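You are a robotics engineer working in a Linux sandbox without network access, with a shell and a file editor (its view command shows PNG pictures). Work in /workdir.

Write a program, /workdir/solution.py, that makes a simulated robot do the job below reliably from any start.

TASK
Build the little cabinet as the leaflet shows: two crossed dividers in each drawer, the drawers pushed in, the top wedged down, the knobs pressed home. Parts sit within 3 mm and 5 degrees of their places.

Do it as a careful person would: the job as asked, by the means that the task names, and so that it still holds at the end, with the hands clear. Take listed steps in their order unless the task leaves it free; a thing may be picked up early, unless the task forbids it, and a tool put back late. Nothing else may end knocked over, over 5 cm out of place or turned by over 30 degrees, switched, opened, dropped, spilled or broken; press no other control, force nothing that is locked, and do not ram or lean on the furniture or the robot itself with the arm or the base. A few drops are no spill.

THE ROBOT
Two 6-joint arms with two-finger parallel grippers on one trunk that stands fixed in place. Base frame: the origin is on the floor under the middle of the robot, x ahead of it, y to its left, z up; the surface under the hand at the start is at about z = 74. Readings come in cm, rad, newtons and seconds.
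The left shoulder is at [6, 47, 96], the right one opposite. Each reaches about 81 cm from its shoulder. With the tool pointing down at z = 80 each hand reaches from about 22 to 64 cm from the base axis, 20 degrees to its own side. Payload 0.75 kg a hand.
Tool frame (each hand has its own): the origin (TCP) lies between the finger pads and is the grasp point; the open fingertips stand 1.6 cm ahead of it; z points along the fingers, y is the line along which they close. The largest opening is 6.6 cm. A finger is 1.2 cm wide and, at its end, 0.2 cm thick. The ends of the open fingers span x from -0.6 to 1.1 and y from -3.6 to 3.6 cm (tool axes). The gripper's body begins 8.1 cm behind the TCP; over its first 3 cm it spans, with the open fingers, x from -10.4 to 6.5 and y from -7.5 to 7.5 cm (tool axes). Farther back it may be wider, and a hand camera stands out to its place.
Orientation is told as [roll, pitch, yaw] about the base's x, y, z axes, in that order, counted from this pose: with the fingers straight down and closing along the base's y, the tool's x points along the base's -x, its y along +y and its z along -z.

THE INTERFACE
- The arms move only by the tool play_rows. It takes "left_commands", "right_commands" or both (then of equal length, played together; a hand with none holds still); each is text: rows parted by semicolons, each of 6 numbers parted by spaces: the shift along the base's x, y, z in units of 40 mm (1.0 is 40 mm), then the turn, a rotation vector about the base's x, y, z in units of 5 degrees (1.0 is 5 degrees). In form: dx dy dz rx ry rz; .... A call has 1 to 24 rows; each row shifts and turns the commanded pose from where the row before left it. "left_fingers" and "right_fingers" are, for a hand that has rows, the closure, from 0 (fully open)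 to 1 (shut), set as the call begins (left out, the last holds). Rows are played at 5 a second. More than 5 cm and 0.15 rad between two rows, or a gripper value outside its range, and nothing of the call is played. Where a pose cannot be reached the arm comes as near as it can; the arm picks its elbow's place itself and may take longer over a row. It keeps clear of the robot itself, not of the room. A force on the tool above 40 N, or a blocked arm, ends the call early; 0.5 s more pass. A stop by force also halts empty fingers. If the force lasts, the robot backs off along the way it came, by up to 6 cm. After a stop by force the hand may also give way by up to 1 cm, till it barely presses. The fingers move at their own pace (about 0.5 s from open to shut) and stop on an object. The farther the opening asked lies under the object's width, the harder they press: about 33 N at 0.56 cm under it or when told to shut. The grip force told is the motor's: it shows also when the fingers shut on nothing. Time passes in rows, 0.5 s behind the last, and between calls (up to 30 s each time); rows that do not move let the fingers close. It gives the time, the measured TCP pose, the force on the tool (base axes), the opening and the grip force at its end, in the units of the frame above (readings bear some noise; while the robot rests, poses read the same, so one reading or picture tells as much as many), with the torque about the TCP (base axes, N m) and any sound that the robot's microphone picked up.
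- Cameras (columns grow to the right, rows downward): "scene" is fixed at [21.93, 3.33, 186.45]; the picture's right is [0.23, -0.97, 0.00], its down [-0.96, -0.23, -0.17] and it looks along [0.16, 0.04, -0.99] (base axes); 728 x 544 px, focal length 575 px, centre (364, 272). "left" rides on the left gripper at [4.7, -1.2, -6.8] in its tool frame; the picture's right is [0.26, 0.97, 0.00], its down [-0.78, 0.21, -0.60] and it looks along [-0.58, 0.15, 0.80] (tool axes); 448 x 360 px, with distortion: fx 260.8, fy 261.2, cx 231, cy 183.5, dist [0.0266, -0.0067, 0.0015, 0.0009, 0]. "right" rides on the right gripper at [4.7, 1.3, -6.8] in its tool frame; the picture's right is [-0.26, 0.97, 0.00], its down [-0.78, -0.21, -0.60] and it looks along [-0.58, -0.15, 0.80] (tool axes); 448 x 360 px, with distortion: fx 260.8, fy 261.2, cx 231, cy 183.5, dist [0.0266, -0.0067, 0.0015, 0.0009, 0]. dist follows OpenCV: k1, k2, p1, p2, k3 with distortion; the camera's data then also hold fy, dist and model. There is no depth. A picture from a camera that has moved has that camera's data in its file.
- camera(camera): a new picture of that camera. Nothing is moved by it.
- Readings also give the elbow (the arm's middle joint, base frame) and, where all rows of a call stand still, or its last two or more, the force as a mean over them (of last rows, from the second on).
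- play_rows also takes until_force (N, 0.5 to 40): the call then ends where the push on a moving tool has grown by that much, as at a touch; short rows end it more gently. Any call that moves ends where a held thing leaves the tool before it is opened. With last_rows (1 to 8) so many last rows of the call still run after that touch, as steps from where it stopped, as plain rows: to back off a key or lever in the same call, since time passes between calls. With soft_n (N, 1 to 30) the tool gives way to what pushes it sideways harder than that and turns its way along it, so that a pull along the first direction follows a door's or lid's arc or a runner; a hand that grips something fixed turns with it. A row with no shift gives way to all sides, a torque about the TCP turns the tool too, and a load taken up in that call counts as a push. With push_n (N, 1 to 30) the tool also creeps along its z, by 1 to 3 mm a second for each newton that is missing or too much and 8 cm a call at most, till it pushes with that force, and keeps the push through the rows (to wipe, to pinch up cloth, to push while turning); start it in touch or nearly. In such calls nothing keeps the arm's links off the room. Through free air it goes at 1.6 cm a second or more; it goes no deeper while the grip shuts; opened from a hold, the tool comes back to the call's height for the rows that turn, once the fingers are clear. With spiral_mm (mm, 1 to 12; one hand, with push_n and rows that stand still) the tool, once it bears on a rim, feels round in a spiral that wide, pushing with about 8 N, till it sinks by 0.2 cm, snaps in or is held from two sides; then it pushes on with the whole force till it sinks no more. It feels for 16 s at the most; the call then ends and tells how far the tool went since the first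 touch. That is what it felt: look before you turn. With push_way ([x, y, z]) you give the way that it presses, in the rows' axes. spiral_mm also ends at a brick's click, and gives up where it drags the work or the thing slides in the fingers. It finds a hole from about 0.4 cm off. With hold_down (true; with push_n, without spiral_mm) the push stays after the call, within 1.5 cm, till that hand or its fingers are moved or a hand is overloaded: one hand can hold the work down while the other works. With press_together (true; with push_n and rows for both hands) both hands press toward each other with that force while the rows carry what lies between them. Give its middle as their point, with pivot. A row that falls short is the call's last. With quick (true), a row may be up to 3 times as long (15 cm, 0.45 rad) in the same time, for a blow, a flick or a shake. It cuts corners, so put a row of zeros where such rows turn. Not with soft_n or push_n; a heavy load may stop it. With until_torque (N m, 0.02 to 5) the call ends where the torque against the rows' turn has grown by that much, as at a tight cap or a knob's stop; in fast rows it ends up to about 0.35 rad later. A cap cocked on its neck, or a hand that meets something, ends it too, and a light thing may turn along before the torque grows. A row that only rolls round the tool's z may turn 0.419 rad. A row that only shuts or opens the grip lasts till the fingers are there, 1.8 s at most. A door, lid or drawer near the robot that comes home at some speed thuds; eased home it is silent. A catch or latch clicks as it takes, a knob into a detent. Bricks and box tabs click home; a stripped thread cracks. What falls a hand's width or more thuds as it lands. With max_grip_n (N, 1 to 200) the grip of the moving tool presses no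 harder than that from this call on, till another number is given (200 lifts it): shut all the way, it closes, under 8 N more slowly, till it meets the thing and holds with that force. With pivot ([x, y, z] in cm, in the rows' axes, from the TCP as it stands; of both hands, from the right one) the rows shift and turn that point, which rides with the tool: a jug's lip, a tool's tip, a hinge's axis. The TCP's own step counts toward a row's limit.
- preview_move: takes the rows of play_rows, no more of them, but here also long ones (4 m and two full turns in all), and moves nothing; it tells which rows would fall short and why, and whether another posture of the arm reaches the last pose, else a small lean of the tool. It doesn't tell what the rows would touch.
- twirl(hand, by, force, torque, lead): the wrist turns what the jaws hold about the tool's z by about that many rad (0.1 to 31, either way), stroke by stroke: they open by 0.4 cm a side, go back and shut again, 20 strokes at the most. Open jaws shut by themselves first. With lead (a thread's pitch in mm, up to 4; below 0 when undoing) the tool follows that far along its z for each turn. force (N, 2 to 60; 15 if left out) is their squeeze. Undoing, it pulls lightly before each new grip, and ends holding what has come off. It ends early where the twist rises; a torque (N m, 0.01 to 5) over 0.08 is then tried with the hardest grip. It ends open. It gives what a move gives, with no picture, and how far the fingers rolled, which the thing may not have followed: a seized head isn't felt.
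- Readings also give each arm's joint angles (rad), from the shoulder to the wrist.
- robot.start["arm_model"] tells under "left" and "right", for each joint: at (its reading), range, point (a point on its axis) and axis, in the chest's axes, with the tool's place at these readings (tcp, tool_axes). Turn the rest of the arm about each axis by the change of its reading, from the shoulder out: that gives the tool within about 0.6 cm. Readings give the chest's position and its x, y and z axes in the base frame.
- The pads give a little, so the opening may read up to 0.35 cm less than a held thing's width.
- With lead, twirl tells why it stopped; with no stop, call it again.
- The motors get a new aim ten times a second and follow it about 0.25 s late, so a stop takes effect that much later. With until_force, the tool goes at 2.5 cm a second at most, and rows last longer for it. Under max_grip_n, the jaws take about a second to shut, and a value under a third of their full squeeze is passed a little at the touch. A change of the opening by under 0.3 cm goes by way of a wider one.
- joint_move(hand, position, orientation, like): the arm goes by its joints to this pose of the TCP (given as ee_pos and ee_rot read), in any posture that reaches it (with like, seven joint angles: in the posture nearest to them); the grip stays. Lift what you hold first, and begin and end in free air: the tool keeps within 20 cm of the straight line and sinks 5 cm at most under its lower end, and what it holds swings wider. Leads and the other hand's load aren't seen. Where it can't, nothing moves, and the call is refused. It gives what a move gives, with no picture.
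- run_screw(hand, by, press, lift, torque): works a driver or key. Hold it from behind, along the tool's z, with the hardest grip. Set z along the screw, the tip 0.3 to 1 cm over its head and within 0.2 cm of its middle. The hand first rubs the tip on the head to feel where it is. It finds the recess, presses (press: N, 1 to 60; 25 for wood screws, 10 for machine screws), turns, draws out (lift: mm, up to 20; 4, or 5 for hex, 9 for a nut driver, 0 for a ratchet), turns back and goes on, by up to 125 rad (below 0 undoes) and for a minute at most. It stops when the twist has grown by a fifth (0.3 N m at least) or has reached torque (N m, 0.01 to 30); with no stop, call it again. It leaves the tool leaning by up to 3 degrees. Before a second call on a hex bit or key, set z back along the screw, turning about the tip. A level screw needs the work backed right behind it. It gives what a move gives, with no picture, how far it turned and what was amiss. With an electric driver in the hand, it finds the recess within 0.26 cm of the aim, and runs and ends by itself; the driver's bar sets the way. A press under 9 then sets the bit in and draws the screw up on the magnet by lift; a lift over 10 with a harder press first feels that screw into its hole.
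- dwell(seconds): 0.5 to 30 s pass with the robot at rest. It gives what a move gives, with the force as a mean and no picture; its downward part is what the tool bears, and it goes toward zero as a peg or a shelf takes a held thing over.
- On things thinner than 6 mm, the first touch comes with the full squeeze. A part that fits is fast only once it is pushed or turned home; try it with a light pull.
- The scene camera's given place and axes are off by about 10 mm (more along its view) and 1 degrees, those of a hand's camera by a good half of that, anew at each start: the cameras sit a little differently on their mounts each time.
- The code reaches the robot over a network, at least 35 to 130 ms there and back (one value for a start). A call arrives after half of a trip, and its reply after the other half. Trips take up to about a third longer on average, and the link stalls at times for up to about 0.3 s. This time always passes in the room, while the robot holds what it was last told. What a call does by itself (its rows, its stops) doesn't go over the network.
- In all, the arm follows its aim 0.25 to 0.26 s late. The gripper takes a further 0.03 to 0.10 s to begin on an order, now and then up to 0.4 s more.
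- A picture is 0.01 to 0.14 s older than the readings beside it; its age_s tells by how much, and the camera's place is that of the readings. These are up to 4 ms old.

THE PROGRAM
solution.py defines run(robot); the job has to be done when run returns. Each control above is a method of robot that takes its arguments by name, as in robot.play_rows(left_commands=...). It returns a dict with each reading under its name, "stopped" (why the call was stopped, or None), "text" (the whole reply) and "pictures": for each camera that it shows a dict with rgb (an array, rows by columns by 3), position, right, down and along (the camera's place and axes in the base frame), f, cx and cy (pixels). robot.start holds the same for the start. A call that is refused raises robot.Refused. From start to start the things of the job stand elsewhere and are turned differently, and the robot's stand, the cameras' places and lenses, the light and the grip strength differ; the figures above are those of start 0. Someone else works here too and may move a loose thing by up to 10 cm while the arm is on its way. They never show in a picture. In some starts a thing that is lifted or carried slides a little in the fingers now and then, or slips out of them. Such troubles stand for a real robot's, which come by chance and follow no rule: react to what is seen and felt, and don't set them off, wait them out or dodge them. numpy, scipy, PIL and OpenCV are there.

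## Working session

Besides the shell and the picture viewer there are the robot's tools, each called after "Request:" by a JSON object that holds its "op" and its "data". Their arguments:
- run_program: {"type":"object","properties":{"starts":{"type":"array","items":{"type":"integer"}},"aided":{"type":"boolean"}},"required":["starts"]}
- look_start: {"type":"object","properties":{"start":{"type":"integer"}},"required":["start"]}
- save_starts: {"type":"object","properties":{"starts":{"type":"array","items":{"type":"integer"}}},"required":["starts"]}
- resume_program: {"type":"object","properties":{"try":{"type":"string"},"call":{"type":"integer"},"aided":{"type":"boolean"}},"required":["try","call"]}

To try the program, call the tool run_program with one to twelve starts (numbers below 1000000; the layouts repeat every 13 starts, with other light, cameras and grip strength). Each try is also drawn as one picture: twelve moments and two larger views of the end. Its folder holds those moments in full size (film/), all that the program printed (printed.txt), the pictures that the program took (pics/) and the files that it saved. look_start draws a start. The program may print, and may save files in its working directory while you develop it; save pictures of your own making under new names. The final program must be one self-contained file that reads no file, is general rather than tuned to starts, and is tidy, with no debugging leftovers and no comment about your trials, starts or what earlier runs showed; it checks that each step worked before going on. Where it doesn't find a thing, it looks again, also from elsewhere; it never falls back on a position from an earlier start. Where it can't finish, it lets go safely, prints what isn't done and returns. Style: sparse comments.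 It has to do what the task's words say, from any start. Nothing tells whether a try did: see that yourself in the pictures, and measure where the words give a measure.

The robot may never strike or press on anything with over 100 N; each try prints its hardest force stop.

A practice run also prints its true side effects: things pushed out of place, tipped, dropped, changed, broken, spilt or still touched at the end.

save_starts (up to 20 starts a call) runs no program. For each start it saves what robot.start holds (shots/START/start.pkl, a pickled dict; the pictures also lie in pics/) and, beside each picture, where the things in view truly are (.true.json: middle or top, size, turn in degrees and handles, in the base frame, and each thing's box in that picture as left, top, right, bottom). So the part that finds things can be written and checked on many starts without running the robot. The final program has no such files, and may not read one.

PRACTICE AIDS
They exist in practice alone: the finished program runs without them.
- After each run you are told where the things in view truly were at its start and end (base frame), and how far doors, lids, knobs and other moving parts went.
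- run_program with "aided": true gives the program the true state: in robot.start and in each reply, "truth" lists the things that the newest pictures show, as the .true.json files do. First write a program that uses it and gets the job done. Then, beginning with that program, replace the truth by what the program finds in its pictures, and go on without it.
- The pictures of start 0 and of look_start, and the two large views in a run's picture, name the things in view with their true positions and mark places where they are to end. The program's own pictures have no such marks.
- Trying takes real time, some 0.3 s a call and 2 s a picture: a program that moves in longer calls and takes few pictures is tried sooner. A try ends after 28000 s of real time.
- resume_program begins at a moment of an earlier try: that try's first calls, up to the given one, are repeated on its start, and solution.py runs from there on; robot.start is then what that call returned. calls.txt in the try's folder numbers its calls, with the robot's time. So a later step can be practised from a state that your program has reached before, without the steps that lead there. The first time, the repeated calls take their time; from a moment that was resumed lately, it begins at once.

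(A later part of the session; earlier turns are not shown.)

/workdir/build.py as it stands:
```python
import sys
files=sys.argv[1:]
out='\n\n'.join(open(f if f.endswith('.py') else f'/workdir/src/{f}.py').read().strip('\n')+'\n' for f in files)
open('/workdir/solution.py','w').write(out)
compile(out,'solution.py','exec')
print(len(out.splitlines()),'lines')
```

```bash
cd /workdir; ls; wc -l src/*.py; cat cfg.json; cat mk.sh; cat mall.sh
```

```text
build.py
cfg.json
dev.py
dims.py
e1.py
e2.py
e3.py
e4.py
ed.py
mall.sh
mk.sh
mock.py
old
pics
runs
sheet.py
shots
show.py
solution.py
src
src_bak_0040
src_bak_2320
start0
t10.py
t11.py
t12.py
t13.py
t14.py
t15.py
t16.py
t17.py
t18.py
t19.py
t20.py
t21.py
t22.py
t23.py
t24.py
t30.py
t31.py
t32.py
t33.py
t34.py
t35.py
t5.py
t6.py
t7.py
t8.py
t9.py
v
x1.py
x2.py
x3.py
x4.py
x_dev.py
   111 src/a_geom.py
    45 src/b_kin.py
   141 src/c_shape.py
    85 src/d_parts.py
   295 src/e_vision.py
   139 src/f_find.py
   168 src/g_arm.py
   296 src/h_bench.py
   220 src/i_survey.py
   244 src/j_plan.py
   386 src/k_hands.py
    92 src/l_press.py
   202 src/m_job.py
  2424 total
{"resume":"/workdir/runs/030_start2/cp_0569_wedge-1.pkl","first":"knob0","last":"check"}
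#!/bin/bash
cd /workdir; python3 build.py $(cd src; ls *.py | sed 's/.py//') "$@"
#!/bin/bash
cd /workdir; echo "$@" | tr ' ' '\n' | xargs -P 2 -I{} sh -c 'timeout 500 python3 -u mock.py {} > v/mock{}.txt 2>&1'
for n in "$@"; do grep '!!\|Error' v/mock$n.txt; tail -n 1 v/mock$n.txt | sed 's/longd:l0.. short:l0.. //g' | cut -c1-420; done
```

```bash
cd /workdir; cat src/j_plan.py
```

```text
STAND_OFF, LIFT, HOVER, RACK_DEPTH = 5.0, 2.6, 2.5, 1.5
AWKWARD = 4.0
HOLD_DOWN, COUNTER, SNAP_FORCE = 23.0, 0.4, 24.0
HALF_TURN = flat(0, 0, 0, math.pi)
TIP_CORNERS = FINGER_TIP + box_corners((-0.49, 0.49), (-0.18, 0.18), (0,))


class Grip:
    """A way to hold a part: the tool's pose in the part's axes, the width held, and what speaks against it."""

    def __init__(self, tip, across, ahead, width, spare, cost):
        R = np.column_stack([np.cross(across, ahead), across, ahead])
        self.T, self.width, self.cost = pose(tip - R @ FINGER_TIP, R), width, cost
        self.opening, self.parting = min(width + spare, OPEN), width + min(spare, 1.0)


def fan(middles, across, width, leans, beyond=1.0, spare=1.6, cost=0.0, down=-EZ, best=0):
    """Grips whose tips reach beyond each middle, leant about the line of closing by so many degrees."""
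    return [Grip(middle + beyond * ahead, flip * across, ahead, width, spare, cost + ((lean - best) / 70) ** 2)
            for lean in (range(-leans, leans + 1, 10) if isinstance(leans, int) else leans)
            for ahead in [rot(across * lean * DEG) @ down] for middle in middles for flip in (1, -1)]


def low_fan(x, across, width, leans, cost=0.0, best=0, spare=1.6):
    """Grips on a low part, with the tips just above what it lies on."""
    return [grip for lean in leans for grip in fan([(x, 0, 0.25 + 0.49 * abs(math.sin(lean * DEG)))], across, width,
                                                   [lean], 0, spare, cost, best=best)]


def pushes(point, way):
    """Poses of the shut fingers whose foremost edge bears on a point along the way."""
    basis = rot(np.cross(-EZ, way) * QUARTER) if abs(way[2]) < 0.5 else np.eye(3)
    for heading, lean, roll in itertools.product(range(0, 360, 30), (15, 30, 45, 60), range(0, 360, 45)):
        R = basis @ tool_axes(heading * DEG, lean * DEG, roll * DEG)
        corners = TIP_CORNERS @ R.T
        foremost = corners[corners @ way > (corners @ way).max() - 0.03].mean(0)
        if R[2, 2] < -0.49:
            yield Grip(point - foremost + R @ FINGER_TIP, R[:, 1], R[:, 2], 0, 0, (lean / 50) ** 2)


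class Kind:
    """How parts of one shape are handled: their mass, their grips, the turns that leave them alike, grips that serve
    only to move them about the table, and angles by which the closing fingers can turn them into line."""

    def __init__(self, mass, grips, likes=(HALF_TURN,), table_grips=(), skews=()):
        self.mass, self.grips, self.table_grips = mass, grips, list(table_grips)
        self.likes = np.array([np.eye(4), *likes, *[flat(0, 0, 0, skew * DEG) for skew in skews]])
        self.like_costs = vec(0, *[0] * len(likes), *[3 + abs(skew) / 10 for skew in skews])


SIDE_GRIPS = fan([(0, 0, 14.9)], EX, 4.0, 70) + fan([(0, 0, 12.9)], EY, 1.2, 70, cost=3)
KINDS = {
    FOOT: Kind(0.31, fan([(0, y, -0.5) for y in (-8.83, 8.83)], EY, 1.93, 40, 0.8, 0.65)),
    SIDES[1]: Kind(0.11, SIDE_GRIPS, ()),
    SIDES[-1]: Kind(0.11, SIDE_GRIPS, ()),
    BACK: Kind(0.065, [grip for y in (0, -1.5, 1.5, -3, 3) for grip in fan([(0, y, 12.1)], EX, 0.6, 70, cost=0.1 * y * y)]),
    TOP: Kind(0.19, fan([(0, 0, 3.3)], EX, 1.6, 50, 1.2)),
    DRAWER: Kind(0.17, fan([(-4.05, y, 2.6) for y in (-1.9, 1.9)], EX, 1.6, 50), (),
                 fan([(4.4, y, 2.6) for y in (-1.9, 1.9)], EX, 0.9, 30, cost=0.5)),
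    LONG_DIVIDER: Kind(0.012, fan([(0, y, 2.4) for y in (-1.5, 1.5)], EX, 0.6, 50)),
    SHORT_DIVIDER: Kind(0.008, fan([(0, y, 2.4) for y in (-1.8, 1.8)], EX, 0.6, 50)),
    WEDGE: Kind(0.005, low_fan(-1.5, EY, 1.2, range(-45, 1, 9), best=-25) + low_fan(-1.5, EY, 1.2, range(9, 46, 9), 1), (),
                low_fan(0, EY, 1.2, range(-45, 46, 9)) + low_fan(0, EY, 1.2, range(-45, 46, 9), 0.2, spare=2.8)
                + low_fan(0, EX, 4.6, range(-45, 46, 9), 1), (-35, -25, -15, 15, 25, 35)),
    KNOB: Kind(0.005, [grip for roll in range(-90, 91, 15) for grip in fan(
        [(-1.35, 0, 0)], rot(EX * roll * DEG) @ EY, 2.2, (15, 25, 35, 45, 55), 0.55, down=EX, best=25)],
        [pose(R=rot(EX * roll * DEG)) for roll in range(15, 360, 15)]),
}


class Seat(Frame):
    """Where a part belongs. In its own axes: its leading points, its way in, and the offset at which it enters best."""

    def __init__(self, local, parent=None, depth=0.0, leads=((0, 0, 0),), way=-EZ, entry=(0, 0, 0), shorts=(0.0,), tight=False):
        super().__init__(local, parent)
        self.depth, self.shorts, self.own_way, self.entry, self.tight = depth, shorts, way, vec(*entry), tight
        self.leads = np.array(leads, float)
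        self.lead = self.leads.mean(0)

    @property
    def way(self):
        return self.T[:3, :3] @ self.own_way

    def has(self, thing):
        """Whether the thing has been let go in this seat, though it may not be home."""
        return thing.parent is self.parent and thing.seat is not None and norm(thing.seat.place - self.place) < 0.1

    def shortfall(self, thing):
        return (self.place - thing.place) @ self.way

    def short_by(self, distance, beside=0):
        return self.T @ pose(beside - distance * self.own_way)


class Plan:
    def __init__(self, cost, arm, grip, like=None, short=0.0):
        self.cost, self.arm, self.grip, self.like, self.short = cost, arm, grip, like, short


# By hand, grip and shortfall: a lower bound of the cost, and a function that tells the rest.
Placings = collections.namedtuple("Placings", "grips shorts bounds surcharge")


def cheapest(bounds, surcharge, tries=2000):
    """The index of the least cost, and that cost, given lower bounds and a function that tells the rest."""
    best, least = None, math.inf
    for index in zip(*np.unravel_index(np.argsort(bounds, axis=None)[:tries], bounds.shape)):
        if bounds[index] >= least:
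            break
        cost = bounds[index] + surcharge(*index)
        if cost < least:
            best, least = index, float(cost)
    return best, least


@contextlib.contextmanager
def imagined(*moves):
    """Lets things stand for a while at other poses, each given with what it would ride on."""
    before = [(thing, thing.local, thing.parent) for thing, _, _ in moves]
    for thing, T, parent in moves:
        thing.put(T, parent)
    try:
        yield
    finally:
        for thing, local, parent in before:
            thing.local, thing.parent = local, parent


class Planner(Survey):
    """Chooses the hand and the grip with which a part can be both taken and placed."""

    def room(self, arm, qs, gap, skip=(), alone=True):
        """The cost of how near the hand comes to things; infinite if it would touch."""
        least = self.clearance(arm, qs, gap, skip=skip, alone=alone).min()
        return math.inf if least < 0.12 else 2 * math.exp(-least / 0.25)

    def room_at(self, arm, thing, T, qs, gap, alone=True):
        """The same, with the thing standing at another pose."""
        with imagined((thing, T, None)):
            return self.room(arm, qs, gap, alone=alone)

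    def placings(self, thing, seat, only=None):
        """The ways to bring a thing to its seat: by either hand, or by one only while the other stays where it is."""
        kind = KINDS[thing.shape]
        grips = kind.grips + kind.table_grips * (seat.parent is None)
        tools = np.array([grip.T for grip in grips])[:, None]
        ends, hover = np.array([seat.short_by(short) for short in seat.shorts]) @ tools, seat.short_by(seat.depth + HOVER) @ tools
        qs, strains = zip(*[arm.reach(ends, backed(ends, 4), hover) for arm in self.arms])
        bounds = (np.array(strains) + [[grip.cost] for grip in grips] + 0.5 * np.array(seat.shorts)
                  + np.maximum(0, -ends[..., 2, 0]) + np.where(hover[..., 2, 2] > -0.15, math.inf, 0))
        bounds[[only not in (None, arm) for arm in self.arms]] = math.inf

        @functools.cache
        def surcharge(a, g, s):
            arm, run = self.arms[a], qs[a][g, s]
            cost = self.room_at(arm, thing, seat.short_by(seat.shorts[s], seat.entry), run[:2], grips[g].parting, not only)
            if cost < math.inf:
                cost += self.room(arm, run[2:], grips[g].width, [thing])
            return cost + (0.15 * max(0, SNAP_FORCE - arm.strength(run[0], seat.way)) if seat.tight else 0)
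        return Placings(grips, seat.shorts, bounds, surcharge)

    def plan(self, thing, placings, start=None):
        """The best of the placings for which the thing can also be taken from its start; None if there is none."""
        (grips, shorts, put_bounds, put_surcharge), kind = placings, KINDS[thing.shape]
        start = thing.T if start is None else start
        tools = start @ kind.likes @ np.array([grip.T for grip in grips])[:, None]
        qs, strains = map(np.array, zip(*[arm.reach(tools, backed(tools, STAND_OFF), pose(LIFT * EZ) @ tools)
                                          for arm in self.arms]))
        bounds = (strains + kind.like_costs + 0.03 * np.abs(qs[..., 0, 5])
                  + np.where(tools[..., 2, 2] > -0.15, math.inf, 0.3 * (1 + tools[..., 2, 2])))

        @functools.cache
        def take_surcharge(a, g, k):
            return self.room_at(self.arms[a], thing, start, qs[a, g, k, :2], grips[g].opening)

        def surcharge(a, g, s, k):
            cost = put_surcharge(a, g, s)
            return cost + take_surcharge(a, g, k) if cost < math.inf else cost
        index, cost = cheapest(put_bounds[..., None] + bounds[:, :, None], surcharge)
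        return index and Plan(cost, self.arms[index[0]], grips[index[1]], kind.likes[index[3]], shorts[index[2]])

    def plan_push(self, thing, seat, point, arms, force, alone=True):
        """The hand and its pose for pushing the thing home at a point, with a force; None if there is none."""
        grips = list(pushes(point, seat.own_way))
        tools = np.array([grip.T for grip in grips])
        qs, strains = map(np.array, zip(*[arm.reach(seat.short_by(0.5) @ tools, thing.T @ pose(-1.5 * seat.own_way) @ tools,
                                                    seat.short_by(-0.3) @ tools) for arm in arms]))

        def surcharge(a, g):
            arm, run = arms[a], qs[a, g]
            cost = self.room(arm, run[1:2], 0, alone=alone)
            if cost < math.inf:
                cost += self.room_at(arm, thing, seat.T, run[:1], 0) + self.room(arm, run[2:], 0, [thing], alone)
            return cost + 0.01 * rows_between(arm.q, run[1]) + 0.3 * max(0, norm(force) - arm.strength(run[2], unit(force)))
        index, cost = cheapest(strains + [grip.cost for grip in grips], surcharge, 500)
        return index and Plan(cost, arms[index[0]], grips[index[1]])

    def gaps_at(self, shape, poses, things):
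        """The least distance of a shape from the things, at each pose."""
        points = shape.skin(1.2)
        cloud = np.array([apply(T, points) for T in poses])
        return least_gap(cloud, np.zeros(len(points)), things, False)

    def on_the_table(self, shape, T):
        cells = np.round(cells_of(apply(T, shape.middle + 1.1 * (shape.corners - shape.middle)))).astype(int)
        return bool(np.all((cells >= 0) & (cells < self.table.shape)) and self.table[tuple(cells.T)].all())

    def free_places(self, thing, near, avoid, count=1500):
        """Poses on the table, about a point and the nearest first, at which the thing would have room, and how much."""
        rest = RESTS[thing.shape][0] if thing.shape in RESTS else resting(thing.shape)
        offsets = self.rng.normal(size=(count, 2)) * self.rng.uniform(2, 24, (count, 1))
        sway = math.pi if thing.shape is WEDGE else 0.6
        poses = [flat(*(near + offset), 0, yaw_of(thing.T) * (thing.shape is not KNOB) + self.rng.uniform(-sway, sway)) @ rest
                 for offset in offsets[np.argsort(np.linalg.norm(offsets, axis=1))]]
        gaps = self.gaps_at(thing.shape, poses, self.obstacles([thing]) + list(avoid))
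        return [(T, gap) for T, gap in zip(poses, gaps) if gap > 1.5 and self.on_the_table(thing.shape, T)]

    def cost_of(self, thing, placings):
        plan = self.plan(thing, placings)
        return plan.cost if plan else math.inf

    def plan_move(self, thing, near, onward, avoid):
        """A free place about a point and the plan that puts the thing there; `onward` tells the cost of going on from it."""
        found, places = [], self.free_places(thing, near, avoid)
        for T, gap in places[::1 + len(places) // 200]:
            with imagined((thing, T, None)):
                cost = onward() if len(found) < 5 else math.inf
            plan = cost < math.inf and self.plan(thing, self.placings(thing, Seat(T)))
            if plan:
                found.append((cost + plan.cost - 0.6 * gap, T, plan))
        return min(found, key=lambda entry: entry[0])[1:] if found else None

    def plan_handover(self, thing, placings):
        """A pose in the air at which the thing can change hands, the giver's plan and the taker's."""
        found = []
        for x, y, yaw in itertools.product((28, 33), (-5, 0, 5), (-20, 0, 20)):
            T = flat(x, y, TABLE + 12, yaw * DEG)
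            taking = self.gaps_at(thing.shape, [T], self.obstacles([thing]))[0] > 2.5 and self.plan(thing, placings, T)
            if taking:
                with taking.arm.imagined(taking.arm.joints(T @ taking.like @ taking.grip.T)):
                    giving = self.plan(thing, self.placings(thing, Seat(T), self.other(taking.arm)))
                if giving:
                    found.append((giving.cost + taking.cost, T, giving, taking))
        return min(found, key=lambda entry: entry[0])[1:] if found else None
```

```bash
cd /workdir; cat src/m_job.py
```

```text
BUILDING_ROOM = Shape([((-7, 8), (-10.1, 10.1), (-2.2, 17)), ((-18, 0), (-7.5, 7.5), (-0.6, 13))])
# With the stretch behind the cabinet, where no hand can reach once it stands.
CLEARING = Shape(pieces=BUILDING_ROOM.pieces + [box_corners((0, 22), (-12, 12), (-2.2, 3))])


def side_seat(foot, sign):
    return Seat(pose((0, sign * SIDE_Y, 0)), foot, TENON_DEPTH, box_corners((-3, 3), (0,), (-TENON_DEPTH,)))


def back_seat(foot):
    return Seat(pose((GROOVE_X, 0, 0)), foot, SIDE_HEIGHT, (7 * EY, -7 * EY), shorts=(0.0, 0.7, 1.4, 2.1, 2.8))


def divider_seat(drawer, shape):
    return Seat(flat(CROSSING_X, 0, DRAWER_FLOOR, QUARTER * (shape is SHORT_DIVIDER)), drawer, DRAWER_HEIGHT - DRAWER_FLOOR,
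                (shape.low * EY, shape.high * EY))


def drawer_seat(foot, level):
    return Seat(pose((-0.55, 0, RUNNER_TOPS[level])), foot, 9.9, box_corners((DRAWER_HALF,), (-6.5, 6.5), (1.8,)), EX,
                (0, 0, 0.25 if level == 2 else 0.1), (0.0, 2.0, 3.0, 3.7, 4.3, 5.0))


def top_seat(foot):
    return Seat(pose((0, 0, SIDE_HEIGHT)), foot, TENON_TOP - SIDE_HEIGHT, (SIDE_Y * EY, -SIDE_Y * EY))


def wedge_seat(foot, sign):
    return Seat(flat(0, sign * (SIDE_Y + 0.3), SIDE_HEIGHT + TOP_THICKNESS, -sign * QUARTER), foot, 2.6, [(2.3, 0, 0.4)], EX,
                (0, 0, 0.15), (0.0, 1.2))


def knob_seat(drawer):
    return Seat(pose((-DRAWER_HALF, 0, HOLE_HEIGHT)), drawer, PEG_LENGTH, [PEG_LENGTH * EX], EX, tight=True)


class Job(Press):
    """The leaflet's steps."""

    def begin(self):
        self.find_mounts()
        for arm in self.arms:
            self.place_joints(arm, PARKED[arm.side])
        view = self.view()
        self.find_large_parts(view)
        self.map_table(view)
        self.find_arm_errors()
        self.look(None)
        self.map_table(self.views[0])
        self.note_small_parts(self.views[0])

    def sites(self):
        """Poses of the foot at which the large things leave room to build, the likeliest first, each with a cost."""
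        foot = self.the(FOOT)
        places = np.array(list(itertools.product(range(40, 53), range(-6, 17), range(-20, 21, 10))))
        poses = [flat(x, y, TABLE + FOOT_HEIGHT, yaw * DEG) for x, y, yaw in places]
        things = self.obstacles([foot])
        gaps = self.gaps_at(BUILDING_ROOM, poses, [thing for thing in things if thing.shape not in RESTS])
        crowding = 3 * np.exp(-np.abs(gaps) / 0.8) + 2 * (self.gaps_at(BUILDING_ROOM, poses, things) < 0.3)
        odds = crowding + (((places - (45, 3, -5)) / (5, 10, 20)) ** 2).sum(1) + self.rng.uniform(size=len(places))
        return [(poses[k], crowding[k]) for k in np.argsort(odds) if gaps[k] > 0.3]

    def effort(self, site):
        """What the building would cost with the foot at a site."""
        foot, drawers = self.the(FOOT), self.all_of(DRAWER)
        knobs = [thing for thing in self.things + self.spots if thing.shape is KNOB] + [part(KNOB)] * 3
        steps = [(foot, Seat(site)), *[(self.the(SIDES[sign]), side_seat(foot, sign)) for sign in (1, -1)],
                 (self.the(BACK), back_seat(foot)), *[(drawer, drawer_seat(foot, k)) for k, drawer in enumerate(drawers)],
                 (self.the(TOP), top_seat(foot)), *[(part(WEDGE), wedge_seat(foot, sign)) for sign in (1, -1)],
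                 (knobs[0], knob_seat(drawers[0])), (knobs[1], knob_seat(drawers[2]))]
        total = 0
        with contextlib.ExitStack() as built:
            for thing, seat in steps:
                placings = self.placings(thing, seat)
                plan = self.plan(thing, placings)
                cost = cheapest(placings.bounds, placings.surcharge)[1] + 3
                if plan is None and (cost == math.inf or thing.shape in (FOOT, *SIDES.values())):
                    return math.inf
                total += min(cost, plan.cost) if plan else cost
                built.enter_context(imagined((thing, seat.T, seat.parent)))
            press = self.plan_press(knobs[0], knob_seat(drawers[0]))
        return total + 2 * press.cost if press else math.inf

    def choose_site(self):
        rated = []
        for site, crowding in self.sites()[:80]:
            with imagined(*[(thing, moved(thing.T, -50 * EZ), None) for thing in self.in_the_way(site, RESTS)]):
                cost = self.effort(site) + crowding
            if cost < math.inf:
                rated.append((cost, site))
            if len(rated) == 8:
                break
        if not rated:
            raise Trouble("there is no room to build")
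        return min(rated, key=lambda entry: entry[0])[1]

    def in_the_way(self, site, shapes, room=BUILDING_ROOM):
        return [thing for thing in self.things + self.spots if thing.parent is None and thing.shape in shapes
                and self.gaps_at(room, [site], [thing])[0] < 0.2]

    def clear(self, site):
        for thing in self.in_the_way(site, RESTS, CLEARING):
            thing = self.identify(thing) if thing in self.spots else thing
            if thing:
                beside = math.copysign(22, thing.place[1] - site[1, 3])
                self.relocate(thing, apply(site, (-8, beside, 0))[:2], avoid=[Frame(site, None, CLEARING)])
        for thing in self.in_the_way(site, RESTS):
            raise Trouble(f"a {thing.name} is in the way")

    def part_for(self, shape, seat):
        """The part that is in the seat or in a hand; else the loose one that is easiest to bring there."""
        for thing in self.all_of(shape):
            if seat.has(thing) or self.holder(thing):
                return thing
        if shape in RESTS:
            self.find_small_part(shape)
        loose = [thing for thing in self.all_of(shape) if thing.parent is None or thing.parent.shape is DIVIDER_RACK]
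        blocking = self.in_the_way(self.the(FOOT).T, [shape])
        return min(loose, key=lambda thing: (thing not in blocking, self.cost_of(thing, self.placings(thing, seat)), -thing.place[0]))

    def set_foot(self):
        foot = self.the(FOOT)
        if not self.holder(foot):
            for arm in self.arms:
                if arm.held:
                    self.put_back(arm)
            self.site = self.choose_site()
            self.clear(self.site)
            self.fetch(foot, Seat(self.site))
        self.lay_down(self.holder(foot), self.site)

    def set_side(self, sign):
        self.mount(self.the(SIDES[sign]), side_seat(self.the(FOOT), sign))

    def set_back(self):
        self.mount(self.the(BACK), back_seat(self.the(FOOT)))

    def set_divider(self, drawer, shape):
        if self.holder(drawer):
            self.put_back(self.holder(drawer))
        seat = divider_seat(drawer, shape)
        divider = self.part_for(shape, seat)

        def effort():
            cost = max(self.cost_of(one, self.placings(one, divider_seat(drawer, one.shape))) for one in both)
            return cost if cost < 2 else math.inf
        both = [divider, self.part_for(SHORT_DIVIDER, divider_seat(drawer, SHORT_DIVIDER))]
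        if divider.root.shape is DIVIDER_RACK and effort() == math.inf:
            self.relocate(drawer, drawer.place[:2], effort, [Frame(self.the(FOOT).T, None, BUILDING_ROOM)])
        self.mount(divider, seat)

    def set_drawer(self, level):
        seat = drawer_seat(self.the(FOOT), level)
        drawer = self.part_for(DRAWER, seat)
        self.mount(drawer, seat)
        if norm(drawer.place - seat.place) > 0.2:
            knobs = [knob for knob in self.all_of(KNOB) if knob.parent is drawer]
            self.push(drawer, seat, apply(knobs[0].local, KNOB_HEAD) if knobs else vec(-DRAWER_HALF, 0, 2.95))

    def set_top(self):
        self.mount(self.the(TOP), top_seat(self.the(FOOT)))

    def set_wedge(self, sign):
        seat = wedge_seat(self.the(FOOT), sign)
        wedge = self.part_for(WEDGE, seat)
        self.mount(wedge, seat)
        if norm(wedge.place - seat.place) > 0.3:
            self.push(wedge, seat, vec(-2.3, 0, 0.65), 1.5)

    def set_knob(self, level):
        seat = knob_seat(sorted(self.all_of(DRAWER), key=lambda drawer: drawer.place[2])[level])
        knob = self.part_for(KNOB, seat)
        self.mount(knob, seat)
        if knob not in self.fast:
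            self.press(knob, seat)

    def look_over(self):
        """Looks at all that is loose in the finished cabinet, and pushes home what has crept."""
        for level in range(3):
            self.set_drawer(level)
        for sign in (1, -1):
            self.set_wedge(sign)

    def leave(self):
        """Puts down what the hands hold and takes them out of the way."""
        for arm in self.arms:
            with contextlib.suppress(Trouble):
                if arm.held and self.holds(arm):
                    self.put_back(arm)
            with contextlib.suppress(Trouble):
                self.park(arm)

    def steps(self):
        """What is to be done, in order: a name, the method and its arguments."""
        drawers, levels = sorted(self.all_of(DRAWER), key=lambda drawer: drawer.place[0]), ("bottom", "middle", "top")
        return ([("foot", self.set_foot)] + [(NAMES[SIDES[sign]], self.set_side, sign) for sign in (1, -1)]
                + [("back", self.set_back)]
                + [(f"{NAMES[shape]} {k + 1}", self.set_divider, drawer, shape)
                   for k, drawer in enumerate(drawers) for shape in (LONG_DIVIDER, SHORT_DIVIDER)]
                + [(f"{name} drawer", self.set_drawer, k) for k, name in enumerate(levels)] + [("top", self.set_top)]
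                + [("left wedge", self.set_wedge, 1), ("right wedge", self.set_wedge, -1)]
                + [(f"{name} knob", self.set_knob, k) for k, name in enumerate(levels)] + [("last check", self.look_over)])
```

```bash
cd /workdir; cat src/k_hands.py src/l_press.py
```

```text
class Hands(Planner):
    """Takes parts, feels them into their seats and lets them go."""

    def seated(self, thing, seat, short=0.0):
        """Takes the thing to be in its seat, about so far from home."""
        thing.put(seat.short_by(np.clip(short, 0, 0.8 * seat.depth)), seat.parent)
        thing.seat = seat
        self.belief.reset(thing, spread_about(pose(seat.lead), 0.05 + 0.12 * np.abs(seat.own_way),
                                              0.06 if seat.tight else 0.012))

    def unsure(self, thing, shift, turn):
        """Allows that the thing has moved, in the ways that are open to it."""
        if self.holder(thing):
            tip = inv(thing.local) @ pose(FINGER_TIP - EZ)
            covariance = spread_about(tip, (shift, 0.1 * shift, shift), (0.2 * turn, turn, 0.2 * turn))
        elif thing.parent is None:
            covariance = lying(thing.T, shift, turn)
        elif thing.seat:
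            self.seated(thing, thing.seat, thing.seat.shortfall(thing))
            covariance = spread(min(shift, 0.25 * thing.seat.depth) * thing.seat.own_way, 0)
        else:
            covariance = spread(min(0.5 * shift, 0.3), min(0.5 * turn, 0.06))
        self.belief.loosen(thing, covariance)

    def confirm(self, things, *arms):
        """Looks, and widens the search till those of the things that should be in view are found, with what bears them."""
        bases = {thing.root: middle_of(thing.root) for thing in things if thing.root in self.things}
        drawers = [drawer for drawer in self.all_of(DRAWER) if drawer.parent in bases]
        matches, views = self.look(*arms), self.views
        for stage, widening in enumerate(((0.3, 0.05), (0.5, 0.1), (1.2, 0.25), None)):
            lost = ([thing for thing in bases if matches.get(thing, 1) < 0.52]
                    or [thing for thing in things if matches.get(thing, 1) < 0.5])
            crept = [drawer for drawer in drawers if matches.get(drawer, 1) < 0.5 and stage < 2]
            if not lost and not crept:
                break
            if widening is None:
                raise Trouble(f"the {lost[0].name} is not where it was")
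            if stage == 1 and any(thing.parent is None and thing.shape not in RESTS for thing in lost):
                self.check_scene()
            for thing in lost + crept:
                self.unsure(thing, *widening)
            for arm in arms:
                self.belief.loosen(arm, ARM_DRIFT * 100 * bool(lost))
            matches, self.views = self.learn(views), views
        for thing, place in bases.items():
            if norm(middle_of(thing) - place) > 1.5:
                raise Trouble(f"the {thing.name} has been moved")

    def shows_dark(self, thing, view):
        """Whether the view is as dark as a wedge or a knob where the thing should be."""
        points = apply(thing.T, 0.4 * thing.shape.middle + 0.6 * thing.shape.skin(0.4))
        points = points[view.sees(points, [other for other in self.things if other is not thing])]
        columns, rows = view.project(points).astype(int).T
        return len(points) > 10 and np.median(view.image[rows, columns, 0]) < 80

    def inspect(self, thing):
        """Looks at a mounted thing with either free hand; a small part that is not there is taken for lost."""
        point, small, missed = middle_of(thing), thing.shape in RESTS, False
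        for arm in sorted(self.arms, key=lambda arm: norm(point - SHOULDER[arm.side])):
            if not arm.held and self.observe(arm, [thing], point):
                self.confirm([thing.root], arm)
                self.unsure(thing, 0.4, 0.04)
                if self.learn(self.views).get(thing, 0) > 0.55 or (small and self.shows_dark(thing, self.views[0])):
                    return
                missed = True
        if missed:
            if small and thing not in self.fast:
                self.things.remove(thing)
            raise Trouble(f"the {thing.name} is not in its place")

    def holds(self, arm):
        return -0.45 < arm.gap - arm.plan.grip.width < 0.3

    def check_hold(self, arm):
        if not self.holds(arm):
            raise Trouble(f"the {arm.held.name} is not held")

    def find_in_hand(self, arm):
        """Looks at the held thing, which may have slid in the fingers; tells how far it is from the planned grip."""
        self.check_hold(arm)
        thing, start = arm.held, arm.held.local
        self.views = [self.view(arm)]

        def tried(local, shift, turn, odds):
            thing.local = local
            prior = spread_about(inv(local) @ pose(FINGER_TIP), (shift, 0.04, shift), (0.015, turn, 0.015))
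            fit = Fit(self.views, [thing], self.things, [thing], prior, 4).search(1, 500)
            return fit.score * odds, fit.overall(), thing.local, prior
        results, down = [tried(start, 0.1, 0.012, 1.0)], arm.tool.T[2, :3] * (-1, 0, -1)
        drops, turns = ((0, 0.6, 1.2, 1.8), (0, -0.17, 0.17, -0.5, 0.5)) if results[0][1] < 0.75 else ((0,), (0,))
        results += [tried(moved(start, drop * down, turn * EY, FINGER_TIP), 0.25, 0.06, 0.65 if drop or turn else 0.78)
                    for drop in drops for turn in turns]
        _, match, local, prior = max(results, key=lambda result: result[0])
        thing.local = local if match > 0.5 else start
        if match <= 0.5:
            raise Trouble(f"the {thing.name} is not to be seen in the hand")
        self.belief.loosen(thing, prior / 4)
        self.learn(self.views)
        off = thing.local @ arm.plan.grip.T
        return max(norm(apply(off, FINGER_TIP) - FINGER_TIP), 4 * norm(rotvec(off[:3, :3])))

    def grasp(self, thing, plan):
        arm, grip = plan.arm, plan.grip

        def target():
            return thing.T @ plan.like @ grip.T
        self.travel(arm, arm.solve(backed(target(), STAND_OFF)), grip.opening, not self.holder(thing))
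        for _ in range(3):
            self.unsure(thing, 0.06, 0.01)
            self.confirm([thing], arm)
            if norm(backed(target(), STAND_OFF)[:3, 3] - arm.tool.place) < 0.8:
                break
            self.slide(arm, backed(target(), STAND_OFF))
        self.follow(arm, self.line(arm, backed(target(), STAND_OFF), backed(target(), 1), 1.0)
                    + self.line(arm, backed(target(), 1), target(), 0.5))
        self.settle(arm, target(), 0.13)
        self.rest(arm, 0, 3)
        arm.plan = plan
        if not self.holds(arm):
            self.let_go(arm)
            raise Trouble(f"the fingers missed the {thing.name}")
        slip = inv(arm.tool.T) @ target() @ pose(FINGER_TIP)
        thing.put(arm.tool.T @ pose(slip[:3, 3] * (1, 0, 1), rot(EY * rotvec(slip[:3, :3])[1]))
                  @ inv(grip.T @ pose(FINGER_TIP)), arm.tool)
        self.belief.reset(thing, spread_about(grip.T @ pose(FINGER_TIP), (0.1, 0.05, 0.1), (0.015, 0.02, 0.015)))
        arm.held = thing

    def pick(self, thing, plan):
        """Takes the thing and lifts it clear; if it slides in the fingers or out of them, takes it anew."""
        arm, parent = plan.arm, thing.parent
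        for tries_left in (3, 2, 1, 0):
            self.grasp(thing, plan)
            start, arm.load = thing.T, KINDS[thing.shape].mass
            arm.home = Seat(start) if parent is None else Seat(inv(parent.T) @ start, parent, RACK_DEPTH, [thing.shape.low * EZ])
            self.slide(arm, moved(arm.tool.T, LIFT * EZ), 0.6)
            if self.holds(arm) or not tries_left:
                if self.find_in_hand(arm) < 0.6 or not tries_left:
                    return
                self.slide(arm, moved(self.carrying(arm, start), 0.1 * EZ), 0.4)
            self.release(arm, parent, start)
            plan.like = np.eye(4)
            self.belief.reset(thing, spread((0.2, 0.2, 0.05), (0.02, 0.02, 0.05)))

    def let_go(self, arm):
        arm.held, arm.load = None, 0.0
        self.rest(arm, arm.plan.grip.parting, 1)
        self.slide(arm, backed(arm.tool.T, 4), 0.8)

    def release(self, arm, parent, T):
        arm.load = 0.0
        self.rest(arm, rows=1)
        arm.held.put(T, parent)
        self.let_go(arm)

    def carrying(self, arm, T):
        """The tool's pose that brings the held thing to a pose."""
        return T @ inv(arm.held.local)

    def lag(self, arm, seat):
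        """How far the held thing's hindmost leading point is short of its seat, and how far the thing is beside its way."""
        off = apply(inv(seat.T) @ arm.held.T, seat.leads) - seat.leads
        along = off @ seat.own_way
        return -along.min(), off.mean(0) - along.mean() * seat.own_way

    def approach(self, arm, seat):
        """Carries the held thing to just before its seat and lines it up by sight; tells which hands see it."""
        self.travel(arm, arm.solve(self.carrying(arm, seat.short_by(seat.depth + HOVER, seat.entry))))
        self.unsure(seat.root, 0.05, 0.005)
        self.find_in_hand(arm)
        self.slide(arm, self.carrying(arm, seat.short_by(seat.depth + 1, seat.entry)), 0.6)
        self.confirm([arm.held, seat.root], arm)
        point = apply(seat.short_by(seat.depth), seat.lead)
        own = unit(point - arm.camera.place)
        if not self.observe(self.other(arm), [arm.held, seat.parent], point, liking=lambda along: -2 * abs(along @ own)):
            return [arm]
        self.confirm([arm.held, seat.root], self.other(arm))
        return self.arms

    def review(self, arm, seat, eyes):
        """Looks after a touch, which may have turned the held thing in the fingers or shifted the work."""
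        self.check_hold(arm)
        self.unsure(arm.held, 0.06, 0.05)
        self.unsure(seat.root, 0.08, 0.007)
        self.confirm([arm.held, seat.root], *eyes)

    def dip(self, arm, seat, beside, deep):
        """Moves the held thing from just before its seat to so deep into it."""
        before, within = (self.carrying(arm, seat.short_by(seat.depth + ahead, beside)) for ahead in (0.4, -deep))
        self.slide(arm, before, 0.5)
        self.settle(arm, before, 0.09, apply(arm.held.local, seat.lead), 2)
        self.follow(arm, self.line(arm, before, within, 0.35))

    def peck(self, arm, seat, enters, play=0.07, tries=8):
        """Tries the held thing at its seat, each time where a hit is likeliest, till it enters."""
        errors = self.rng.standard_t(3, (300, 3)) * 0.04 * (1 - np.abs(seat.own_way))
        odds, offset = np.ones(len(errors)), np.zeros(3)
        kinship = np.exp(-np.sum((errors[:, None] - errors) ** 2, 2) / (2 * play ** 2))
        for _ in range(tries):
            if enters(seat.entry + offset):
                return
            odds *= 1 - 0.6 * np.all(np.abs(self.lag(arm, seat)[1] - seat.entry - errors) < play, 1)
            offset = errors[np.argmax(kinship @ odds)]
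            self.slide(arm, moved(arm.tool.T, -0.6 * seat.way), 0.5)
        raise Trouble(f"the {arm.held.name} does not enter")

    def drive(self, arm, seat, eyes, short=0.0, force=3.0):
        """Pushes the entered thing on along its way in stages, and rocks it where it sticks."""
        left, beside = self.lag(arm, seat)
        offset, stage, stalls = beside.clip(-0.1, 0.1) * (seat.entry == 0) + 0.5 * seat.entry, 0.9, 0

        def aim(distance):
            return self.carrying(arm, seat.short_by(max(distance, short - 0.15), offset))
        while left > short + (0.25 if stalls > 2 else 0.12):
            if stalls > 4 or left > seat.depth - 0.15:
                raise Trouble(f"the {arm.held.name} sticks")
            if stalls:
                point = apply(arm.held.T, seat.lead)
                self.follow(arm, [arm.joints(moved(aim(left - 0.15 * k), self.rng.normal(0, 0.08, 3),
                                                   self.rng.normal(0, 0.01, 3), point)) for k in range(6)],
                            force=seat.way * force * stalls / 2)
            else:
                self.slide(arm, aim(left - stage), 0.5)
            wanted = min(left - short, 0.75 if stalls else stage)
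            self.check_hold(arm)
            if stage < 1 or -arm.force @ seat.way > 7 or left - self.lag(arm, seat)[0] < wanted - 0.3:
                self.review(arm, seat, eyes)
            before, left = left, self.lag(arm, seat)[0]
            stalls = 0 if before - left > max(0.6 * wanted, 0.2) else stalls + 1
            stage = 0.9 if stalls else 1.8

    def work_in(self, arm, seat, eyes, short):
        def enters(beside):
            self.dip(arm, seat, beside, 0.65)
            self.review(arm, seat, eyes)
            left, beside = self.lag(arm, seat)
            return left < seat.depth - 0.33 and norm(beside - seat.entry) < 0.35
        self.peck(arm, seat, enters)
        self.drive(arm, seat, eyes, short)

    def face(self, thing, way, plan, make_room=True):
        """Brings the shut fingers to just before the thing."""
        self.travel(plan.arm, plan.arm.solve(thing.T @ pose(-1.5 * way) @ plan.grip.T), 0, make_room)
        self.confirm([thing.root], plan.arm)

    def touch(self, thing, way, plan):
        """Lays the shut fingers against the thing."""
        near = thing.T @ pose(-0.5 * way) @ plan.grip.T
        self.slide(plan.arm, near, 0.5)
        self.settle(plan.arm, near, 0.12)
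        self.slide(plan.arm, thing.T @ pose(0.1 * way) @ plan.grip.T, 0.3)

    def withdraw(self, arm, way):
        """Stops pressing and backs off."""
        self.follow(arm, [arm.q] * 3 + self.line(arm, arm.tool.T, moved(arm.tool.T, -3 * way), 0.8))

    def push(self, thing, seat, point, force=3.0):
        """Pushes a loose thing home with the shut fingers."""
        plan = self.plan_push(thing, seat, point, self.arms, force * seat.way)
        if plan is None:
            raise Trouble(f"no hand reaches the {thing.name} to push it")
        arm = plan.arm
        self.face(thing, seat.own_way, plan)
        self.touch(thing, seat.own_way, plan)
        try:
            home = seat.short_by(-0.2) @ plan.grip.T
            self.slide(arm, home, 0.4, force=seat.way * force / 2)
            self.follow(arm, [arm.joints(home)] * 4, force=seat.way * force)
            self.seated(thing, seat, (point - apply(inv(seat.T) @ arm.tool.T @ inv(plan.grip.T), point)) @ seat.own_way)
            self.unsure(seat.root, 0.15, 0.01)
        finally:
            self.withdraw(arm, seat.way)
        self.confirm([thing], arm)

    def insert(self, arm, seat, short=0.0):
        """Brings the held thing into a seat and lets it go."""
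        thing, eyes = arm.held, self.approach(arm, seat)
        try:
            self.work_in(arm, seat, eyes, short)
        except Trouble:
            if self.holds(arm):
                self.slide(arm, moved(arm.tool.T, (self.lag(arm, seat)[0] - seat.depth - 1) * seat.way), 0.5)
            raise
        left = self.lag(arm, seat)[0] if seat.way[2] > -0.5 else 0.0
        self.release(arm, seat.parent, thing.T)
        self.seated(thing, seat, left)
        self.confirm([thing], arm)

    def lay_down(self, arm, T):
        """Sets the held thing on the table."""
        thing, seat = arm.held, Seat(T)
        self.travel(arm, arm.solve(self.carrying(arm, seat.short_by(HOVER))))
        self.find_in_hand(arm)
        self.slide(arm, self.carrying(arm, seat.short_by(0.4)), 0.5)
        self.settle(arm, self.carrying(arm, seat.short_by(0.4)), 0.2)
        self.slide(arm, self.carrying(arm, seat.short_by(-0.2)), 0.25)
        self.release(arm, None, moved(seat.T, (thing.place - seat.place) * (1, 1, 0)))
        self.belief.reset(thing, lying(thing.T, 0.3, 0.05, 0.02, 0.002))
        self.confirm([thing], arm)

    def put_back(self, arm):
        if arm.home and arm.home.parent:
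            self.insert(arm, arm.home)
        elif arm.home:
            self.lay_down(arm, arm.home.T)

    def hand_over(self, thing, T, giving, taking):
        self.pick(thing, giving)
        self.travel(giving.arm, giving.arm.solve(self.carrying(giving.arm, T)))
        self.find_in_hand(giving.arm)
        self.grasp(thing, taking)
        taking.arm.load, taking.arm.home = KINDS[thing.shape].mass, None
        self.let_go(giving.arm)
        self.find_in_hand(taking.arm)

    def holder(self, thing):
        return next((arm for arm in self.arms if arm.held is thing), None)

    def relocate(self, thing, near, onward=lambda: 0.0, avoid=()):
        move = self.plan_move(thing, near, onward, avoid)
        if move:
            self.pick(thing, move[1])
            self.lay_down(move[1].arm, move[0])

    def fetch(self, thing, seat):
        """Takes a part in a grip that suits its seat, by way of another place or of the other hand if it must."""
        placings = self.placings(thing, seat)
        plan = self.plan(thing, placings)
        if (plan is None or plan.cost > AWKWARD) and thing.shape is BACK:
            handover = self.plan_handover(thing, placings)
            if handover and (plan is None or handover[2].cost < plan.cost - 0.5):
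                return self.hand_over(thing, *handover)
        if plan is None and thing.parent is None:
            self.relocate(thing, vec(35, 0), lambda: self.cost_of(thing, placings))
            plan = self.plan(thing, self.placings(thing, seat))
        if plan is None:
            raise Trouble(f"no grip brings the {thing.name} to its place")
        self.pick(thing, plan)

    def mount(self, thing, seat):
        """Takes a part to its seat, from wherever it has got to."""
        if seat.has(thing):
            return self.inspect(thing)
        if not self.holder(thing):
            self.fetch(thing, seat)
        arm = self.holder(thing)
        self.insert(arm, seat, arm.plan.short)

    def lose(self, arm):
        """Notes that the held thing has slipped out."""
        thing, arm.held, arm.load = arm.held, None, 0.0
        if thing.shape in RESTS:
            self.things.remove(thing)
        else:
            thing.put(flat(*middle_of(thing)[:2], 0, yaw_of(thing.T)) @ resting(thing.shape))
            self.belief.reset(thing, lying(thing.T, 1, 0.2, 0.02, 0.002))

    def recover(self, afresh):
        """Gets a clear view after a trouble; to begin afresh, the hands put back what they hold."""
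        for arm in self.arms:
            if arm.held and not self.holds(arm):
                self.lose(arm)
            if arm.held and afresh:
                self.put_back(arm)
        for arm in self.arms:
            if arm.adrift or not arm.held:
                self.park(arm)
        self.anchor()
        if not self.check_scene():
            for arm in self.arms:
                self.park(arm)
            self.check_scene()
        self.things = [thing for thing in self.things if thing.parent or thing.shape not in RESTS]
        self.note_small_parts(self.views[0])

    def attempt(self, step, *arguments):
        """Does a step; after a trouble it looks again and tries anew."""
        for count in range(6):
            try:
                if count:
                    self.recover(count % 2 == 0)
                else:
                    self.check_scene()
                return step(*arguments)
            except Trouble as trouble:
                last = trouble
        raise last
class Press(Hands):
    """Presses the knobs home while the other hand holds the cabinet down."""

    @contextlib.contextmanager
    def held_down(self, arm, way):
        """Keeps the cabinet from sliding or tipping; gives the arm's commanded posture for a push along the way."""
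        top = self.the(TOP)

        def answer(push):
            return -HOLD_DOWN * EZ - COUNTER * push * way
        plan = self.plan_push(top, Seat(top.local, top.parent), vec(-3.7, 0, TOP_THICKNESS), [arm],
                              1.15 * answer(SNAP_FORCE), alone=False)
        if plan is None:
            raise Trouble("no hand can hold the cabinet down")
        self.face(top, -EZ, plan, False)
        self.touch(top, -EZ, plan)
        q = arm.q
        try:
            self.play({arm: [arm.command(q, 0, share * answer(0)) for share in (0.2, 0.4, 0.6, 0.8, 1, 1)]})
            yield lambda push: arm.command(q, 0, answer(push))
        finally:
            self.withdraw(arm, -EZ)

    def bear(self, arm, thing, way, bracing):
        """Presses ever harder, as far as the arm can, till the thing snaps home."""
        start, aside, snaps, other = arm.tool.T, np.zeros(3), self.snaps, self.other(arm)

        def strayed():
            return apply(arm.tool.T, FINGER_TIP) - apply(start, FINGER_TIP)

        def in_line():
            return arm.joints(moved(start, way * np.clip(strayed() @ way, 0, 0.6)))
        try:
            for force in np.linspace(5, min(SNAP_FORCE, 1.05 * arm.strength(arm.q, way)), 8):
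                aside -= 4 * (strayed() - way * (strayed() @ way))
                self.play({arm: [arm.command(in_line(), 0, force * way + aside)] * 2, other: [bracing(force)] * 2})
                if self.snaps > snaps or norm(strayed()) > 1.1:
                    break
            self.play({arm: [arm.command(arm.q, 0)] * 3, other: [bracing(0)] * 3})
            if arm.held:
                self.follow(arm, [in_line()] * 2, force=2 * way)
        finally:
            self.unsure(self.the(FOOT), 0.1, 0.01)
            if self.snaps > snaps:
                self.fast.add(thing)

    def lean(self, arm, seat, beside):
        """Lays the knob's peg lightly against the drawer; tells where the joints' readings then put the fingertips."""
        self.dip(arm, seat, beside, 0.3)
        self.follow(arm, [arm.joints(self.carrying(arm, seat.short_by(seat.depth - 0.3, beside)))] * 4, force=4 * seat.way)
        return arm.read_tip()

    def work_in(self, arm, seat, eyes, short):
        """A peg sinks too little into its hole for that to be seen, so its depth is felt from the drawer's front."""
        if not seat.tight:
            return super().work_in(arm, seat, eyes, short)
        self.slide(arm, self.carrying(arm, seat.short_by(seat.depth + 0.6, 0.9 * EY)), 0.5)
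        self.seated(seat.parent, seat.parent.seat)
        front = self.lean(arm, seat, 0.9 * EY)
        self.review(arm, seat, eyes)
        self.slide(arm, moved(arm.tool.T, -0.5 * seat.way), 0.5)

        def enters(beside):
            sunk = (self.lean(arm, seat, beside) - front) @ seat.way
            self.review(arm, seat, eyes)
            return sunk > 0.13
        self.peck(arm, seat, enters)
        with self.held_down(self.other(arm), seat.way) as bracing:
            self.bear(arm, arm.held, seat.way, bracing)
        if (arm.read_tip() - front) @ seat.way < 0.3:
            raise Trouble("the knob does not enter")

    def plan_press(self, knob, seat):
        return self.plan_push(knob, seat, KNOB_HEAD, self.arms, SNAP_FORCE * seat.way)

    def press(self, knob, seat):
        """Presses a knob home with the shut fingers."""
        plan = self.plan_press(knob, seat)
        if plan is None:
            raise Trouble("no hand reaches the knob to press it")
        arm = plan.arm
        self.face(knob, seat.own_way, plan)
        with self.held_down(self.other(arm), seat.way) as bracing:
            self.touch(knob, seat.own_way, plan)
            try:
                self.bear(arm, knob, seat.way, bracing)
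            finally:
                self.withdraw(arm, seat.way)
        if knob not in self.fast:
            raise Trouble("the knob does not snap home")
        self.seated(knob, seat)
        self.confirm([knob], arm)
```

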